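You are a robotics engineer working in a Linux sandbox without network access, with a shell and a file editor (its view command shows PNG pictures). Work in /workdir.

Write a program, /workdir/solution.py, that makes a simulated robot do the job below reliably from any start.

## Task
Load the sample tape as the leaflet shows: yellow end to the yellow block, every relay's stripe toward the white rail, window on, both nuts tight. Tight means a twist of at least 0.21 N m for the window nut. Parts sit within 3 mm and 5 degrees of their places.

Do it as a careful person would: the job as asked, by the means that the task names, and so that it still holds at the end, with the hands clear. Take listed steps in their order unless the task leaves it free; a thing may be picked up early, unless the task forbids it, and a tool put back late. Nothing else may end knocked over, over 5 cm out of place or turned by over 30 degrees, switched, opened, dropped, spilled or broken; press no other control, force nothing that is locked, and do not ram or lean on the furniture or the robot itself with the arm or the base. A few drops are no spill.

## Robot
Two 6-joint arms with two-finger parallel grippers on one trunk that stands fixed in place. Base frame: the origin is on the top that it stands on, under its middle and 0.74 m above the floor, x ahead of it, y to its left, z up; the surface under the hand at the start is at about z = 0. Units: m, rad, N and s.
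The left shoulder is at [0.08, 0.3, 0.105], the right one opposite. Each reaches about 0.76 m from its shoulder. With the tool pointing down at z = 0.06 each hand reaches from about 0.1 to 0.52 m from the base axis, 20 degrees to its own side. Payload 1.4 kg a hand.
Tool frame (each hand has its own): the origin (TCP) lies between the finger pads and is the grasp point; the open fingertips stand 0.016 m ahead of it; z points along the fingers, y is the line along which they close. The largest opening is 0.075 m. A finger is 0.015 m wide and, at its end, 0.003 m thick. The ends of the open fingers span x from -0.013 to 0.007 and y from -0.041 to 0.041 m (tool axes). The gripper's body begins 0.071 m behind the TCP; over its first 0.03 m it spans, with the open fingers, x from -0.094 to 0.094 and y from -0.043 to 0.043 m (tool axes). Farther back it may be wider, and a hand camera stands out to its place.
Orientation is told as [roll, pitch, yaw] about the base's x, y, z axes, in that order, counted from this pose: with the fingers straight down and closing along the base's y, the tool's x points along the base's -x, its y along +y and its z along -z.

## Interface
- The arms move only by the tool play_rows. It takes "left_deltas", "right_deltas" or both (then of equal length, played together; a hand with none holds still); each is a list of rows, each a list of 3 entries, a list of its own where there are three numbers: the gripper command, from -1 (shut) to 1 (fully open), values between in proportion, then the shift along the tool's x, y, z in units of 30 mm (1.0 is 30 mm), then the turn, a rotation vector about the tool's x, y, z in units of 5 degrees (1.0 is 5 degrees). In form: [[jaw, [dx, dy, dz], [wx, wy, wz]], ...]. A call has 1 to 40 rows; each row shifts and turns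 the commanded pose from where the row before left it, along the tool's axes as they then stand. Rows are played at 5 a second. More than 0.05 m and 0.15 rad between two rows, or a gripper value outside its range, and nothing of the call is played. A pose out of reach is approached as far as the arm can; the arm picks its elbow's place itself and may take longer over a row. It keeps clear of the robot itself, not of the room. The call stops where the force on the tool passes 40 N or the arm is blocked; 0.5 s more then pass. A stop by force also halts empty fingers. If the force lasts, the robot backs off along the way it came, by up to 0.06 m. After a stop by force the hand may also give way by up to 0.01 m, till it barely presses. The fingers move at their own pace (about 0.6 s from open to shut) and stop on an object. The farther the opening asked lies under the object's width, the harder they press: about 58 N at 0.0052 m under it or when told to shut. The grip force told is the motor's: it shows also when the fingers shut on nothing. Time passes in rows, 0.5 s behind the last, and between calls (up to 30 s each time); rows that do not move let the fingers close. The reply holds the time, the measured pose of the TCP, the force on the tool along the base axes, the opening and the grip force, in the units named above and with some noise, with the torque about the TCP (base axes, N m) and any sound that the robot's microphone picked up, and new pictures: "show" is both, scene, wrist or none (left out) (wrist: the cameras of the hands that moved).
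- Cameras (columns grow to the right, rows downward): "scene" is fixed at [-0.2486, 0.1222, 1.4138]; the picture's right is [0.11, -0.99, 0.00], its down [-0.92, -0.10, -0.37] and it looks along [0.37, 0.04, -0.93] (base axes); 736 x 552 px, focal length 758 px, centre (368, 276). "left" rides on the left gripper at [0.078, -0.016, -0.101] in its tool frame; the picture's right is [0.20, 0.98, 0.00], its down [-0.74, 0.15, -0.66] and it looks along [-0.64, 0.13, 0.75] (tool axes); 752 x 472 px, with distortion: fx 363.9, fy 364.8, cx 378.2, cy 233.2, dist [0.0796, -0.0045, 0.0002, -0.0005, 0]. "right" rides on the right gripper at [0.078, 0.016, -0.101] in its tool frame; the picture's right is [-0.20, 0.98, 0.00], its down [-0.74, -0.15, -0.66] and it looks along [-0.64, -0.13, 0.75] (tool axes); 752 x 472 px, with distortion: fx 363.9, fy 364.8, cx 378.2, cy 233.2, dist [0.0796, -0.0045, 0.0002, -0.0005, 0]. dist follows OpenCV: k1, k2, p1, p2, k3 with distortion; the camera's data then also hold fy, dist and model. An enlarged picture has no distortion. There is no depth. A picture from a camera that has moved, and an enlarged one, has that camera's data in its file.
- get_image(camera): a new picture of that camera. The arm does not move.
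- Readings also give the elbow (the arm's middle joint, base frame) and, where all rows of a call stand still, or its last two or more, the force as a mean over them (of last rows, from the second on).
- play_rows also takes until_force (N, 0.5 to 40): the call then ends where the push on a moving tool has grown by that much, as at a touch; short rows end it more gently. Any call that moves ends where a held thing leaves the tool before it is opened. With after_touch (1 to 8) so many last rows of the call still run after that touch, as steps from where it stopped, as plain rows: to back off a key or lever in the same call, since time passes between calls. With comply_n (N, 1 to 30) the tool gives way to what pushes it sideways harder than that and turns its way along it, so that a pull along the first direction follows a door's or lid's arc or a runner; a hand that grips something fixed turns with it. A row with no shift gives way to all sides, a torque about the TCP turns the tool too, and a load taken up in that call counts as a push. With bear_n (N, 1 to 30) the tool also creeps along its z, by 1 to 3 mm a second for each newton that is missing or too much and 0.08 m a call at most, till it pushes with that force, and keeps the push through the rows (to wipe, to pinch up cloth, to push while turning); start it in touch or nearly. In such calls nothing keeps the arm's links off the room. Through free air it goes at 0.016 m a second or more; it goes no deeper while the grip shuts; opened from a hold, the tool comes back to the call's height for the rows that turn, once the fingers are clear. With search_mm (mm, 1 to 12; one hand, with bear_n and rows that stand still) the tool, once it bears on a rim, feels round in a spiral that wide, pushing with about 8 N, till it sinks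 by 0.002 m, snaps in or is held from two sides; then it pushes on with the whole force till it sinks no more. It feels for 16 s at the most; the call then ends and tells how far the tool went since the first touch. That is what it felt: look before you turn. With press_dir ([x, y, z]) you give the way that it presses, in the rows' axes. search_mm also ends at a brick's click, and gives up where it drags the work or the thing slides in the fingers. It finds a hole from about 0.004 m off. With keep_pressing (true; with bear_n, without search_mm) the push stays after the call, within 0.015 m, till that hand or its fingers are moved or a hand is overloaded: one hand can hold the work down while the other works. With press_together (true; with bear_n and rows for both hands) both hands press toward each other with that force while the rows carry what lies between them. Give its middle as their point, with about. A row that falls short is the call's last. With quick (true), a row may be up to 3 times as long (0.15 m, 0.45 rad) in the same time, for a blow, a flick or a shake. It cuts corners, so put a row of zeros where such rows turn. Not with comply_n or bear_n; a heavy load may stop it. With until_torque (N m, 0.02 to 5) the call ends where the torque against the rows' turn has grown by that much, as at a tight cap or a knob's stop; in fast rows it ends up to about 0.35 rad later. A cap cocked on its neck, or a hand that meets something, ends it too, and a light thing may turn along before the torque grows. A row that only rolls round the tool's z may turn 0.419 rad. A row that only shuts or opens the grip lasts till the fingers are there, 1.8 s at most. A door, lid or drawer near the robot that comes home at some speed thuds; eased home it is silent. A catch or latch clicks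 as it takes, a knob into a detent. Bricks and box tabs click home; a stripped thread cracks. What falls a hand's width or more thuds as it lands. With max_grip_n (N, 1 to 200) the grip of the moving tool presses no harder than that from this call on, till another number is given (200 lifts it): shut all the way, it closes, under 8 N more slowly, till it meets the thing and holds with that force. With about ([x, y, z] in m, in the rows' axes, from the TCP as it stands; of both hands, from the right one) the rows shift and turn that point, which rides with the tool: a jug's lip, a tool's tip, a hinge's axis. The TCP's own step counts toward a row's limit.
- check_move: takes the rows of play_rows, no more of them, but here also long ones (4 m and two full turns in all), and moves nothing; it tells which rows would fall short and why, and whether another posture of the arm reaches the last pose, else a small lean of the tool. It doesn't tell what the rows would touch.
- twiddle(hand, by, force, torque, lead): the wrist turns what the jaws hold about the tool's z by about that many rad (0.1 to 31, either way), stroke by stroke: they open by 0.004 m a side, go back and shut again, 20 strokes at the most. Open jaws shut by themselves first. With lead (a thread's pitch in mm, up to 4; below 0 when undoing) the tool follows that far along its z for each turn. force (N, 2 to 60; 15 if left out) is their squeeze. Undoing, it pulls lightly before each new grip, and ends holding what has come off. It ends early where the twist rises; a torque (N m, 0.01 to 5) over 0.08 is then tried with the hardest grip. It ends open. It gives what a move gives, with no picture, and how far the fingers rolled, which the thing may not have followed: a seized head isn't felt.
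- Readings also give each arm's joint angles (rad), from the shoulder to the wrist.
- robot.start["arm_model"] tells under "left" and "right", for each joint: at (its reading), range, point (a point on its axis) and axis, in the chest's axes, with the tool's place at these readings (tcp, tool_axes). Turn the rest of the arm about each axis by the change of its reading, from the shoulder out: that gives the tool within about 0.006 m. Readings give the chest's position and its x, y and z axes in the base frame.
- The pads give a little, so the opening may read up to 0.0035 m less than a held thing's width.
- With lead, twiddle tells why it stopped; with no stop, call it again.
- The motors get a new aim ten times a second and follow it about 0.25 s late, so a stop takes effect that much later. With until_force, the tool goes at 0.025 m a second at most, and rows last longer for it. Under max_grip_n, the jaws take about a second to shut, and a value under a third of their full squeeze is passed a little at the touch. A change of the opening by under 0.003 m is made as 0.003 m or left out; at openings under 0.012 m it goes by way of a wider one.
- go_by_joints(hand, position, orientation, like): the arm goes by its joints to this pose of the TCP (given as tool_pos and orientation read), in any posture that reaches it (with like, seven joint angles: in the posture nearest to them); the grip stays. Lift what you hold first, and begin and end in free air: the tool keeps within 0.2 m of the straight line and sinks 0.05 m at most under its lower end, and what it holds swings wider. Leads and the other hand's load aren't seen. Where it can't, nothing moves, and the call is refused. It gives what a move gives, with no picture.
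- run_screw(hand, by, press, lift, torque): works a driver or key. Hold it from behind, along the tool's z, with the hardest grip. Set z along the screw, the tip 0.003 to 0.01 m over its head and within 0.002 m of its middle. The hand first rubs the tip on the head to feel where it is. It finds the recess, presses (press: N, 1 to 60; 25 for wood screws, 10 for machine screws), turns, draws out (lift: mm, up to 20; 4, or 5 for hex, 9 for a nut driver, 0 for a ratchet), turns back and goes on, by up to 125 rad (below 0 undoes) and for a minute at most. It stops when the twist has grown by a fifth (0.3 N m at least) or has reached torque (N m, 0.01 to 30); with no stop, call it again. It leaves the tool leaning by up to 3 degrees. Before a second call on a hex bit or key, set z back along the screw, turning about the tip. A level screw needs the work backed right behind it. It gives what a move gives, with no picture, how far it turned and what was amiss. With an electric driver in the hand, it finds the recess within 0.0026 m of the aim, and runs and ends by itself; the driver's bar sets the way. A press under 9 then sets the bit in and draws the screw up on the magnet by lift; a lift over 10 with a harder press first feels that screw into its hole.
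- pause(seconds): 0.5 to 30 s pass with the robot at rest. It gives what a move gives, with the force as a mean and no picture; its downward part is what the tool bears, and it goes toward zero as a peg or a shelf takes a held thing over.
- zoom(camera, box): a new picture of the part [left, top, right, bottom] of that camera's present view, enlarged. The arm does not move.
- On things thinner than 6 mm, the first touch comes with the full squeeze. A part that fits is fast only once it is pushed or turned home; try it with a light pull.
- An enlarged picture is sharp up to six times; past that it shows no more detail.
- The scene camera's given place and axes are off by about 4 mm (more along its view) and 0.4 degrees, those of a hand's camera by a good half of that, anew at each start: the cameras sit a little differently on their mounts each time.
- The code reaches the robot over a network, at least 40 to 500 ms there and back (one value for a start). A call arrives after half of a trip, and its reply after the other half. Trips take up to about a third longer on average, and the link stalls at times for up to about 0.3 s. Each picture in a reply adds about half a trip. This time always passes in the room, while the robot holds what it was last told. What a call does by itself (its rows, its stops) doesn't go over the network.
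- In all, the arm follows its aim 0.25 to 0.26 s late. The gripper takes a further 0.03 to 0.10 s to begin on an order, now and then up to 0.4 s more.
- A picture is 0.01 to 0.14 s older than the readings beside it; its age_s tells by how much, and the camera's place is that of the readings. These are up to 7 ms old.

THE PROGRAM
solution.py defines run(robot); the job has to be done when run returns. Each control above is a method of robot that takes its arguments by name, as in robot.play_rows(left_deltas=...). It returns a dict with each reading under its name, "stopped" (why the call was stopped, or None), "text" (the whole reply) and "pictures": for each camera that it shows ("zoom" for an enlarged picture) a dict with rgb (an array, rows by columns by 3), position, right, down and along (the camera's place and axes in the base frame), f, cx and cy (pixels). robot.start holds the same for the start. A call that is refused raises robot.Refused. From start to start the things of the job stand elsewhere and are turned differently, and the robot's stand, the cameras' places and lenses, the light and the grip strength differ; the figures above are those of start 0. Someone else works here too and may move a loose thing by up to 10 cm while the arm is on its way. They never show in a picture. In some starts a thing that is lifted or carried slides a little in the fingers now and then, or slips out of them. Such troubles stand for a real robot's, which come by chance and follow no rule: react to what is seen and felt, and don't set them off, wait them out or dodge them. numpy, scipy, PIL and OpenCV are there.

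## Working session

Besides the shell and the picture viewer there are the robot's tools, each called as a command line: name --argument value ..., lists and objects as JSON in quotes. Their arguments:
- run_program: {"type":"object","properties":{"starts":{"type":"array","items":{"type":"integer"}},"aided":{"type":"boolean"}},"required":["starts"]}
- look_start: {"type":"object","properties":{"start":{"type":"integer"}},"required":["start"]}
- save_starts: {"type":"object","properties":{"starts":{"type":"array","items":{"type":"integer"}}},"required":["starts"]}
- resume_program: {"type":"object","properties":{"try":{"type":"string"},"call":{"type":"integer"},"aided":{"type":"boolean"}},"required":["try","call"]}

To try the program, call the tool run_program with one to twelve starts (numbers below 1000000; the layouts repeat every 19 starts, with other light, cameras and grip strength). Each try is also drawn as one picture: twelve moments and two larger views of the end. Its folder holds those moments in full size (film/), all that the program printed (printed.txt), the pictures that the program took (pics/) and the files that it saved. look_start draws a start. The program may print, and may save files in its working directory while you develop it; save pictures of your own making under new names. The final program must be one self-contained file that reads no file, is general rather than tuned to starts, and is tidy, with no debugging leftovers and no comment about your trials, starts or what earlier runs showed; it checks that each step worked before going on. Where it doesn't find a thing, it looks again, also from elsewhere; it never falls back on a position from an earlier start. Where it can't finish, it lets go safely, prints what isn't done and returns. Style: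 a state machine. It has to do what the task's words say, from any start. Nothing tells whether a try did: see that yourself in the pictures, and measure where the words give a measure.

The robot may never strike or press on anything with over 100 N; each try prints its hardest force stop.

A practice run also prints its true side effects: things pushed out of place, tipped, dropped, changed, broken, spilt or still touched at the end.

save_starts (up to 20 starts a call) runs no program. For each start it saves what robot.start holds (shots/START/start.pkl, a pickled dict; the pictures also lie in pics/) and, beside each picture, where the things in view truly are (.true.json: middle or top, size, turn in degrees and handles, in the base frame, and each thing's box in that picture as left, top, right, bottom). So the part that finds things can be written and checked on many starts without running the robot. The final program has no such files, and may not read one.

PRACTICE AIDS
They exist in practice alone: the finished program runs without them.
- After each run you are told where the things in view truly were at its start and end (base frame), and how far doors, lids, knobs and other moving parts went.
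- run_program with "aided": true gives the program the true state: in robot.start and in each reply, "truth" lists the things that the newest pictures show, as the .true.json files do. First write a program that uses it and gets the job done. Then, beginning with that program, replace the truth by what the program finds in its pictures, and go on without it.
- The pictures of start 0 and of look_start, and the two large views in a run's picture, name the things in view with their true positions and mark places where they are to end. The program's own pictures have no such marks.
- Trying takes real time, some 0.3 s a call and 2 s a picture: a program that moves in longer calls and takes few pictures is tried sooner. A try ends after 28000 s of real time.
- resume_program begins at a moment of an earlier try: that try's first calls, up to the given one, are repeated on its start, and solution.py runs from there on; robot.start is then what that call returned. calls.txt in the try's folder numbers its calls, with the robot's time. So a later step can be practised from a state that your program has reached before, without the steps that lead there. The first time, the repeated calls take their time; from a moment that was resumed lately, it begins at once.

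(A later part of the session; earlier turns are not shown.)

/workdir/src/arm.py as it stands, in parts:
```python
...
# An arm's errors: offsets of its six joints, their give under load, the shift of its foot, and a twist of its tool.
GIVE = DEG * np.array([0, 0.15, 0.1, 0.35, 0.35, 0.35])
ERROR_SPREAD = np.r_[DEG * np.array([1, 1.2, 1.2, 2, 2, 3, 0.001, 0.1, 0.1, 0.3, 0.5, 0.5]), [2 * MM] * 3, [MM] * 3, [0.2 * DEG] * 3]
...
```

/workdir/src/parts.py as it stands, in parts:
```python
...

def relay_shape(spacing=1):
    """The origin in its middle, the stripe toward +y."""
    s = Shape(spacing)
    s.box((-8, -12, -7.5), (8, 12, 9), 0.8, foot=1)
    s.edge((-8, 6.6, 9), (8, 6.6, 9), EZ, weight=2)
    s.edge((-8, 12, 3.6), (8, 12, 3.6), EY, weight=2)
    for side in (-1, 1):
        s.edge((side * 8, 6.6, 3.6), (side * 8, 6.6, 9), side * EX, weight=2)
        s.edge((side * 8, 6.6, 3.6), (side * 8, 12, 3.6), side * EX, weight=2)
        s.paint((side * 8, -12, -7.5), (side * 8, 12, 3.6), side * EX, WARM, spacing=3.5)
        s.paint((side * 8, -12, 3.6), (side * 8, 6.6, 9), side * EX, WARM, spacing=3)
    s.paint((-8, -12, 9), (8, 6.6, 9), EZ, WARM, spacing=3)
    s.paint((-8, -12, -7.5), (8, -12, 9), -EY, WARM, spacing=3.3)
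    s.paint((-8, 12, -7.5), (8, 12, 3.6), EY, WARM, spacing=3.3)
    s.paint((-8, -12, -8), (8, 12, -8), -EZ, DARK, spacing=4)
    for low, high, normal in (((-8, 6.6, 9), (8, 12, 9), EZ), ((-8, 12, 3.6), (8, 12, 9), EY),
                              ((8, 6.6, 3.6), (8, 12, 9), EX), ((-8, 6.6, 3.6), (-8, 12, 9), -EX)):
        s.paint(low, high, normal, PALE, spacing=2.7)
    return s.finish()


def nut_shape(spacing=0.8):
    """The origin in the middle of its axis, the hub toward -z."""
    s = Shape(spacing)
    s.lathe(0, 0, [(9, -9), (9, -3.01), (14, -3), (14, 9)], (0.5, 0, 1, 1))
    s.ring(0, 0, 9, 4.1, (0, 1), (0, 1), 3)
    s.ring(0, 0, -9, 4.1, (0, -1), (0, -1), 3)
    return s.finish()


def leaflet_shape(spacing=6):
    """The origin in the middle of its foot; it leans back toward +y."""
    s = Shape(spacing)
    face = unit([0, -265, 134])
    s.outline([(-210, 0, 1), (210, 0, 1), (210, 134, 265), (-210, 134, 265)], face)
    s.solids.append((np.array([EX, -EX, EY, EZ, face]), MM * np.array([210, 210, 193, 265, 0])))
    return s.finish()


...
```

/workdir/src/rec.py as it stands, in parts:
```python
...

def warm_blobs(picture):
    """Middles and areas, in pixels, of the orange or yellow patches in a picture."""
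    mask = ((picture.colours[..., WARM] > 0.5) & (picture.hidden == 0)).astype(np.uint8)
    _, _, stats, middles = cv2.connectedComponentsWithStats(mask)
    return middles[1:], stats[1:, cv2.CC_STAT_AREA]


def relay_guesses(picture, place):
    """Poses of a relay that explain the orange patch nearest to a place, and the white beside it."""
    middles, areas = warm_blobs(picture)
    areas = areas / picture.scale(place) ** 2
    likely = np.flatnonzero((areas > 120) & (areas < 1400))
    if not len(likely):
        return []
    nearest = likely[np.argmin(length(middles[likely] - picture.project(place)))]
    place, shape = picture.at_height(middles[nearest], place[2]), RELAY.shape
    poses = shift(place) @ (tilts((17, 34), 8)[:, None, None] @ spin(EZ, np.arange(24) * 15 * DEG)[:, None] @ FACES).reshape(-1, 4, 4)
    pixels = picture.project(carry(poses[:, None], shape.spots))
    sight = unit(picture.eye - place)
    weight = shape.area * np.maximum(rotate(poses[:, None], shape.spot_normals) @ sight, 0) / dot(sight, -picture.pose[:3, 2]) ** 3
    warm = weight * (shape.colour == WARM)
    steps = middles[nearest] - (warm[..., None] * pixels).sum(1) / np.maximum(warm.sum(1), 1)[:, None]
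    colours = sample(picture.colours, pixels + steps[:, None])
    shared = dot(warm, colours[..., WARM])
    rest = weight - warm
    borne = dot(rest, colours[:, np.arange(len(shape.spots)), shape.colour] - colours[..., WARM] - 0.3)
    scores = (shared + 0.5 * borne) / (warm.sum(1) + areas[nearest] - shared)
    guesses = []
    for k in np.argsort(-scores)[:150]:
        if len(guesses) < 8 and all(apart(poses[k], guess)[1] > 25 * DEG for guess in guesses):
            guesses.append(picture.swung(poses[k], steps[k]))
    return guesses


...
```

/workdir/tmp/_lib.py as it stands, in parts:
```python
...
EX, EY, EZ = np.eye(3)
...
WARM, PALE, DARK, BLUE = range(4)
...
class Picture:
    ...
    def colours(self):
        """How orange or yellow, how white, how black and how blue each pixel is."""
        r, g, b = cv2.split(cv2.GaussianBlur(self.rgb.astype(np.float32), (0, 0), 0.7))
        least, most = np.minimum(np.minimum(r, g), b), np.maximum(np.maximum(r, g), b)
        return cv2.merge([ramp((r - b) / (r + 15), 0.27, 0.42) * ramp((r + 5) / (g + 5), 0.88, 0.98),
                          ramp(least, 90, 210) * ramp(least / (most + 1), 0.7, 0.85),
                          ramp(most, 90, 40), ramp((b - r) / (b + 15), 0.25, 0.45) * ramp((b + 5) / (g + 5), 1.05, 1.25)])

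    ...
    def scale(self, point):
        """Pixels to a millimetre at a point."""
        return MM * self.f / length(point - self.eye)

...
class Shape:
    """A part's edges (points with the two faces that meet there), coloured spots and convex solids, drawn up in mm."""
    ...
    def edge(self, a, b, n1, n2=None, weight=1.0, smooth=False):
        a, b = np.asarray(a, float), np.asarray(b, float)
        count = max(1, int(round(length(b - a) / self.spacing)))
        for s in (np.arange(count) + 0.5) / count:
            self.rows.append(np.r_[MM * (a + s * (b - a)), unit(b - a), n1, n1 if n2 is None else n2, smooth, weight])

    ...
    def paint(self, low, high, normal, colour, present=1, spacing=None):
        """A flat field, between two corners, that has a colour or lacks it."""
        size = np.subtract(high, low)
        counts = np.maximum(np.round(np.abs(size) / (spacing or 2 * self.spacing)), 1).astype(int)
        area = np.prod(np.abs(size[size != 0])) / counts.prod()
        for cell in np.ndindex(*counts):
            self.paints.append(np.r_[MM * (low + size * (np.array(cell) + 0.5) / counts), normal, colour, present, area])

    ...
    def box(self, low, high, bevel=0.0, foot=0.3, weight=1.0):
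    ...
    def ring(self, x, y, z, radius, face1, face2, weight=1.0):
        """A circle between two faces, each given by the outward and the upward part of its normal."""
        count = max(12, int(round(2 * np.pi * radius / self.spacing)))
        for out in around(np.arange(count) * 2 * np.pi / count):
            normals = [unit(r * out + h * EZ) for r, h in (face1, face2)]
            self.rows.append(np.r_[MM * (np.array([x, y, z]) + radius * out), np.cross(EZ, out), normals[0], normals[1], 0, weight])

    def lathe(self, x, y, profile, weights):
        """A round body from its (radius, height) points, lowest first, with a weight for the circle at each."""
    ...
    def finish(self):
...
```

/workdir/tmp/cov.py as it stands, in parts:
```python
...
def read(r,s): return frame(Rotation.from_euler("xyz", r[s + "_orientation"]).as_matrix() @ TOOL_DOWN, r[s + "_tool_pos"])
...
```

View /workdir/tmp/a.png

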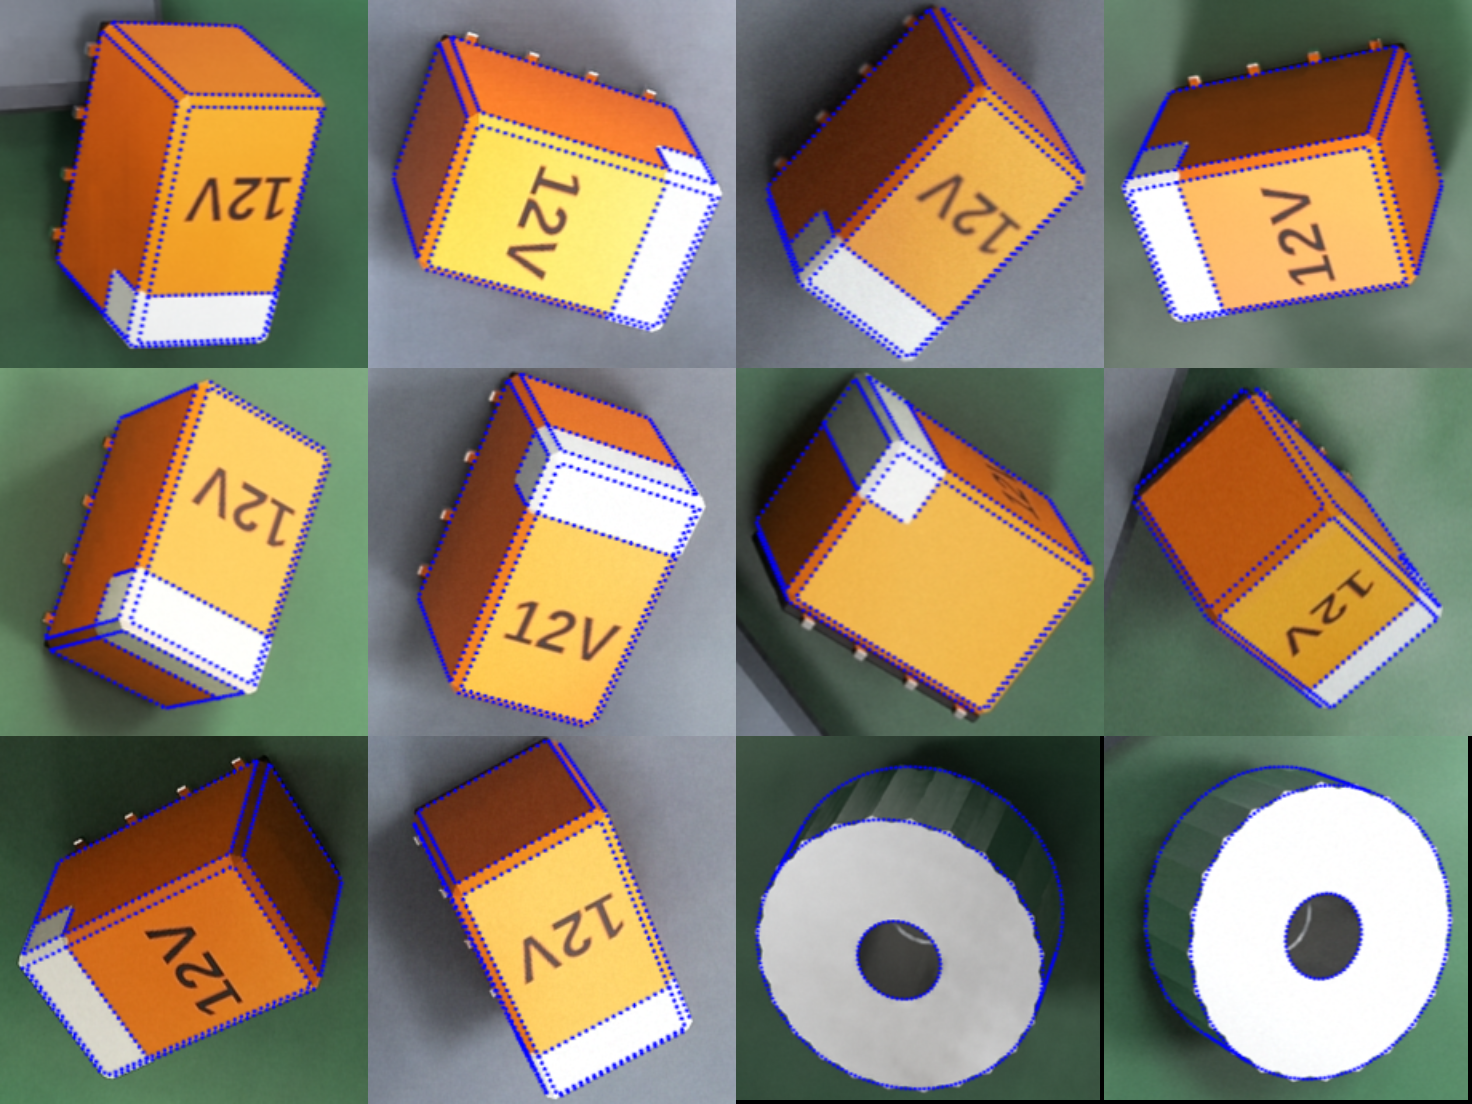

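```bash
cd /workdir; python - <<'E'
import re
s=open('src/parts.py').read()
a=s.index('def relay_shape'); b=s.index('def leaflet_shape')
s=s[:a]+'''def relay_shape(spacing=1):
    """The origin in its middle, the stripe toward +y."""
    s, x, y, z = Shape(spacing), 7.5, 6.5, 3.4
    s.box((-x, -12, -8.2), (x, 12, 9), 0.8, foot=1)
    s.edge((-7, y, 9), (7, y, 9), EZ, weight=2)
    s.edge((-7, 12, z), (7, 12, z), EY, weight=2)
    for side in (-1, 1):
        s.edge((side * x, y, z), (side * x, y, 8.2), side * EX, weight=2)
        s.edge((side * x, y, z), (side * x, 11.2, z), side * EX, weight=2)
        s.paint((side * x, -12, -8), (side * x, 12, z), side * EX, WARM, spacing=3.5)
        s.paint((side * x, -12, z), (side * x, y, 9), side * EX, WARM, spacing=3)
        s.paint((side * x, y, z), (side * x, 12, 9), side * EX, PALE, spacing=2.7)
    s.paint((-x, -12, 9), (x, y, 9), EZ, WARM, spacing=3)
    s.paint((-x, -12, -8), (x, -12, 9), -EY, WARM, spacing=3.3)
    s.paint((-x, 12, -8), (x, 12, z), EY, WARM, spacing=3.3)
    s.paint((-x, y, 9), (x, 12, 9), EZ, PALE, spacing=2.7)
    s.paint((-x, 12, z), (x, 12, 9), EY, PALE, spacing=2.7)
    s.paint((-x, -12, -8.5), (x, 12, -8.5), -EZ, DARK, spacing=4)
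    return s.finish()


def nut_shape(spacing=0.8):
    """The origin in the middle of its axis, the hub toward -z."""
    s = Shape(spacing)
    s.lathe(0, 0, [(9, -9), (9, -2.91), (14.55, -2.9), (14.55, 9)], (0.5, 0, 1, 1))
    s.ring(0, 0, 9, 4.24, (0, 1), (0, 1), 3)
    s.ring(0, 0, -9, 4.24, (0, -1), (0, -1), 3)
    return s.finish()


'''+s[b:]
open('src/parts.py','w').write(s)
s=open('src/rec.py').read()
a=s.index('def warm_blobs'); b=s.index('def relay_guesses')
s=s[:a]+'''def warm_blobs(picture, scale):
    """Middles (pixels) and areas (square mm) of the orange or yellow patches. Pieces that a stripe parts count as one."""
    mask = ((picture.colours[..., WARM] > 0.5) & (picture.hidden == 0)).astype(np.uint8)
    _, labels = cv2.connectedComponents((cv2.distanceTransform(1 - mask, cv2.DIST_L2, 3) < 4 * scale).astype(np.uint8))
    v, u = np.nonzero(mask)
    counts, columns, rows = (np.bincount(labels[v, u], weights)[1:] for weights in (None, u, v))
    return np.column_stack([columns, rows]) / counts[:, None], counts / scale ** 2


'''+s[b:]
s=s.replace('''    middles, areas = warm_blobs(picture)
    areas = areas / picture.scale(place) ** 2
''','''    middles, areas = warm_blobs(picture, picture.scale(place))
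''')
open('src/rec.py','w').write(s)
s=open('src/arm.py').read()
s=s.replace("[0, 0.15, 0.1, 0.35, 0.35, 0.35]","[0, 0.1, 0.08, 0.33, 0.2, 0.2]")
open('src/arm.py','w').write(s)
E
cd tmp; python v3.py relay nut | awk '{print}' | cut -c1-110; python v3.py strip window
```

```text
t0 relay 0.82 alt 0.34 [ 2.1 -1.1  4.2] tilt 32/32 yaw -0 [1.  0.9] 0.3s
t0 relay 0.80 alt 0.38 [ 0.5 -1.1  4.6] tilt 2/0 yaw -0 [1.  0.7] 0.3s
t0 relay 0.77 alt 0.56 [0.6 1.1 3.6] tilt 1/0 yaw 0 [1.  0.9] 0.2s
t0 relay 0.76 alt 0.43 [-0.   1.5 -1.9] tilt 1/0 yaw 1 [1. 1.] 0.2s
t0 relay 0.69 alt 0.37 [ 0.1  0.1 -0.1] tilt 1/0 yaw 1 [1. 1.] 0.2s
t0 relay 0.76 alt 0.47 [1.3 1.  0.4] tilt 1/0 yaw 1 [1. 1.] 0.2s
t0 relay 0.78 alt 0.41 [1.1 1.6 0.7] tilt 1/0 yaw 1 [1. 1.] 0.2s
t0 relay 0.80 alt 0.47 [2.5 0.8 1. ] tilt 1/0 yaw 0 [1. 1.] 0.2s
t0 nut 0.90 alt 0.00 [0.3 0.8 3.2] tilt 0/0 yaw -120 [] 0.1s
t0 nut 0.94 alt 0.00 [ 0.2 -0.2 -1.3] tilt 1/0 yaw 156 [] 0.1s
10 relay 0.71 alt 0.35 [0.5 0.2 3.7] tilt 2/0 yaw -0 [1. 1.] 0.2s
10 relay 0.74 alt 0.24 [-0.1  1.8  0.3] tilt 4/0 yaw 1 [1. 1.] 0.2s
10 relay 0.78 alt 0.35 [ 0.3 -0.7  1. ] tilt 1/0 yaw -0 [1.  0.9] 0.2s
10 relay 0.81 alt 0.51 [ 0.8  1.  -0.7] tilt 0/0 yaw -0 [1.  0.8] 0.2s
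10 relay 0.71 alt 0.26 [-0.4  0.9  2.5] tilt 4/0 yaw 0 [1. 1.] 0.2s
10 relay 0.75 alt 0.52 [-0.9  1.2 -2.6] tilt 92/90 yaw -99 [1. 1. 1.] 0.2s
10 relay 0.71 alt 0.56 [-0.9  1.  -1.1] tilt 4/0 yaw -0 [1. 1.] 0.2s
10 relay 0.72 alt 0.25 [-2.1  0.6 -1.7] tilt 4/0 yaw -0 [1. 1.] 0.2s
10 nut 0.89 alt 0.00 [-0.1 -1.1  5.4] tilt 2/0 yaw -86 [] 0.1s
10 nut 0.84 alt 0.81 [-0.7 -0.4  3.4] tilt 5/6 yaw 147 [] 0.1s
12 relay 0.83 alt 0.46 [-0.3 -1.1  2.8] tilt 0/0 yaw -0 [1.  0.9] 0.2s
12 relay 0.76 alt 0.57 [-1.5  0.3  5.7] tilt 1/0 yaw -1 [1.  0.9] 0.2s
12 relay 0.84 alt 0.45 [-0.3 -1.  -0.1] tilt 1/0 yaw 1 [1.  0.9] 0.2s
12 relay 0.83 alt 0.46 [-0.5 -1.7  0.8] tilt 1/0 yaw 1 [1.  0.9] 0.2s
12 relay 0.84 alt 0.40 [ 0.2 -1.7  0.5] tilt 1/0 yaw 0 [1.  0.8] 0.2s
12 relay 0.78 alt 0.41 [ 0.9 -1.7  0.1] tilt 1/0 yaw 0 [1.  0.8] 0.2s
12 relay 0.83 alt 0.41 [ 0.6 -1.5  0.6] tilt 1/0 yaw 0 [1. 1.] 0.2s
12 relay 0.80 alt 0.50 [ 0.4 -0.2  1.7] tilt 1/0 yaw 0 [1. 1.] 0.2s
12 nut 0.91 alt 0.76 [-0.4  0.5  0.4] tilt 2/0 yaw 65 [] 0.1s
12 nut 0.87 alt 0.83 [-1.4 -0.9  1.1] tilt 1/0 yaw 1 [] 0.1s
15 relay 0.75 alt 0.55 [-0.7 -0.9  2.7] tilt 1/0 yaw 0 [1.  0.8] 0.2s
15 relay 0.73 alt 0.46 [ 1.  -1.1  3.5] tilt 2/0 yaw 0 [1. 1.] 0.2s
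15 relay 0.78 alt 0.34 [2.4 0.2 0.7] tilt 1/0 yaw 0 [1.  0.9] 0.2s
15 relay 0.81 alt 0.49 [2.7 1.5 0.2] tilt 0/0 yaw 1 [1. 1.] 0.2s
15 relay 0.76 alt 0.50 [ 2.3 -0.7 -0.3] tilt 1/0 yaw -0 [1.  0.7] 0.2s
15 relay 0.81 alt 0.47 [2.4 1.1 0.3] tilt 1/0 yaw 0 [1. 1.] 0.2s
15 relay 0.81 alt 0.40 [2.1 0.7 0.9] tilt 1/0 yaw 0 [1. 1.] 0.2s
15 relay 0.71 alt 0.26 [-0.   1.8  1. ] tilt 90/90 yaw 55 [1.  0.5] 0.2s
15 nut 0.93 alt 0.76 [2.7 0.8 1.6] tilt 0/0 yaw 174 [] 0.1s
15 nut 0.90 alt 0.00 [ 1.5 -0.1  1.8] tilt 1/0 yaw -11 [] 0.2s
t3 relay 0.83 alt 0.42 [-0.3  0.2  0. ] tilt 1/0 yaw -0 [1. 1.] 0.2s
t3 relay 0.82 alt 0.40 [-2.1 -0.4 -0.1] tilt 1/0 yaw -0 [1.  0.9] 0.2s
t3 relay 0.81 alt 0.40 [-3.7 -0.2  2.4] tilt 25/26 yaw 0 [1. 1.] 0.2s
t3 relay 0.82 alt 0.42 [-2.1 -0.5  0.3] tilt 1/0 yaw -0 [1.  0.9] 0.2s
t3 relay 0.63 alt 0.40 [-0.2 -1.5 -3.9] tilt 20/25 yaw -0 [1. 1.] 0.2s
t3 relay 0.82 alt 0.41 [-1.5  1.   0.9] tilt 1/0 yaw 0 [1. 1.] 0.2s
t3 relay 0.63 alt 0.58 [-6.2  1.1  6.4] tilt 31/0 yaw -2 [1. 1.] 0.2s
t3 relay 0.81 alt 0.36 [-0.6 -1.5  0.1] tilt 0/0 yaw -0 [1.  0.7] 0.2s
t3 nut 0.93 alt 0.71 [-2.4 -1.4 -1.8] tilt 1/0 yaw 46 [] 0.1s
t3 nut 0.82 alt 0.00 [-3.6  0.2  1.3] tilt 30/31 yaw -102 [] 0.1s
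t5 relay 0.71 alt 0.46 [ 1.8 -1.3  5.7] tilt 2/0 yaw -0 [1.  0.9] 0.2s
t5 relay 0.82 alt 0.40 [-0.4 -1.5  3.4] tilt 1/0 yaw -0 [1.  0.8] 0.2s
t5 relay 0.82 alt 0.62 [-4.  -2.  -1.7] tilt 1/0 yaw 0 [1.  0.9] 0.2s
t5 relay 0.78 alt 0.62 [-3.8 -0.8 -0.5] tilt 25/25 yaw 1 [1. 1.] 0.2s
t5 relay 0.84 alt 0.46 [-2.8 -2.3 -0.4] tilt 1/0 yaw -0 [1.  0.9] 0.2s
t5 relay 0.83 alt 0.54 [-2.5 -1.8 -1.4] tilt 1/0 yaw -1 [1.  0.9] 0.2s
t5 relay 0.78 alt 0.31 [-3.7 -0.4  0.5] tilt 5/0 yaw 0 [1. 1.] 0.2s
t5 relay 0.83 alt 0.25 [-0.6 -3.5 -0.4] tilt 24/25 yaw 0 [1. 1.] 0.3s
t5 nut 0.75 alt 0.47 [-6.  -1.1 -1.4] tilt 47/47 yaw -166 [] 0.2s
t5 nut 0.92 alt 0.70 [-3.5 -3.7 -0.4] tilt 1/0 yaw 38 [] 0.1s
t0 strip 0.93 alt 0.00 [-2.4  0.   3.1] tilt 4/4 yaw 1 [1. 1.] 0.2s
t0 window 0.81 alt 0.00 [-2.3  0.8  4. ] tilt 2/0 yaw 0 [1.] 0.2s
10 strip 0.86 alt 0.00 [-1.1 -0.4 -0.3] tilt 4/4 yaw 0 [0.9 1. ] 0.2s
10 window 0.86 alt 0.00 [0.9 0.3 0.8] tilt 0/0 yaw -0 [1.] 0.2s
12 strip 0.93 alt 0.00 [1.5 0.8 2.2] tilt 1/0 yaw 1 [1.] 0.2s
12 window 0.86 alt 0.00 [1.  0.7 2.1] tilt 1/0 yaw -0 [1.] 0.2s
15 strip 0.88 alt 0.00 [0.5 1.6 0.4] tilt 1/0 yaw 0 [1. 1.] 0.2s
15 window 0.82 alt 0.00 [0.2 1.4 1.3] tilt 1/0 yaw 0 [1.] 0.2s
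t3 strip 0.86 alt 0.00 [-0.4 -2.1 -3.7] tilt 2/0 yaw -0 [1. 1.] 0.2s
t3 window 0.66 alt 0.00 [0.8 1.  2.9] tilt 5/7 yaw 1 [1.] 0.2s
t5 strip 0.95 alt 0.00 [0.4 1.4 3.2] tilt 1/0 yaw -0 [1.] 0.2s
t5 window 0.82 alt 0.00 [ 1.9 -0.3  4.7] tilt 1/0 yaw -0 [1.] 0.2s
```

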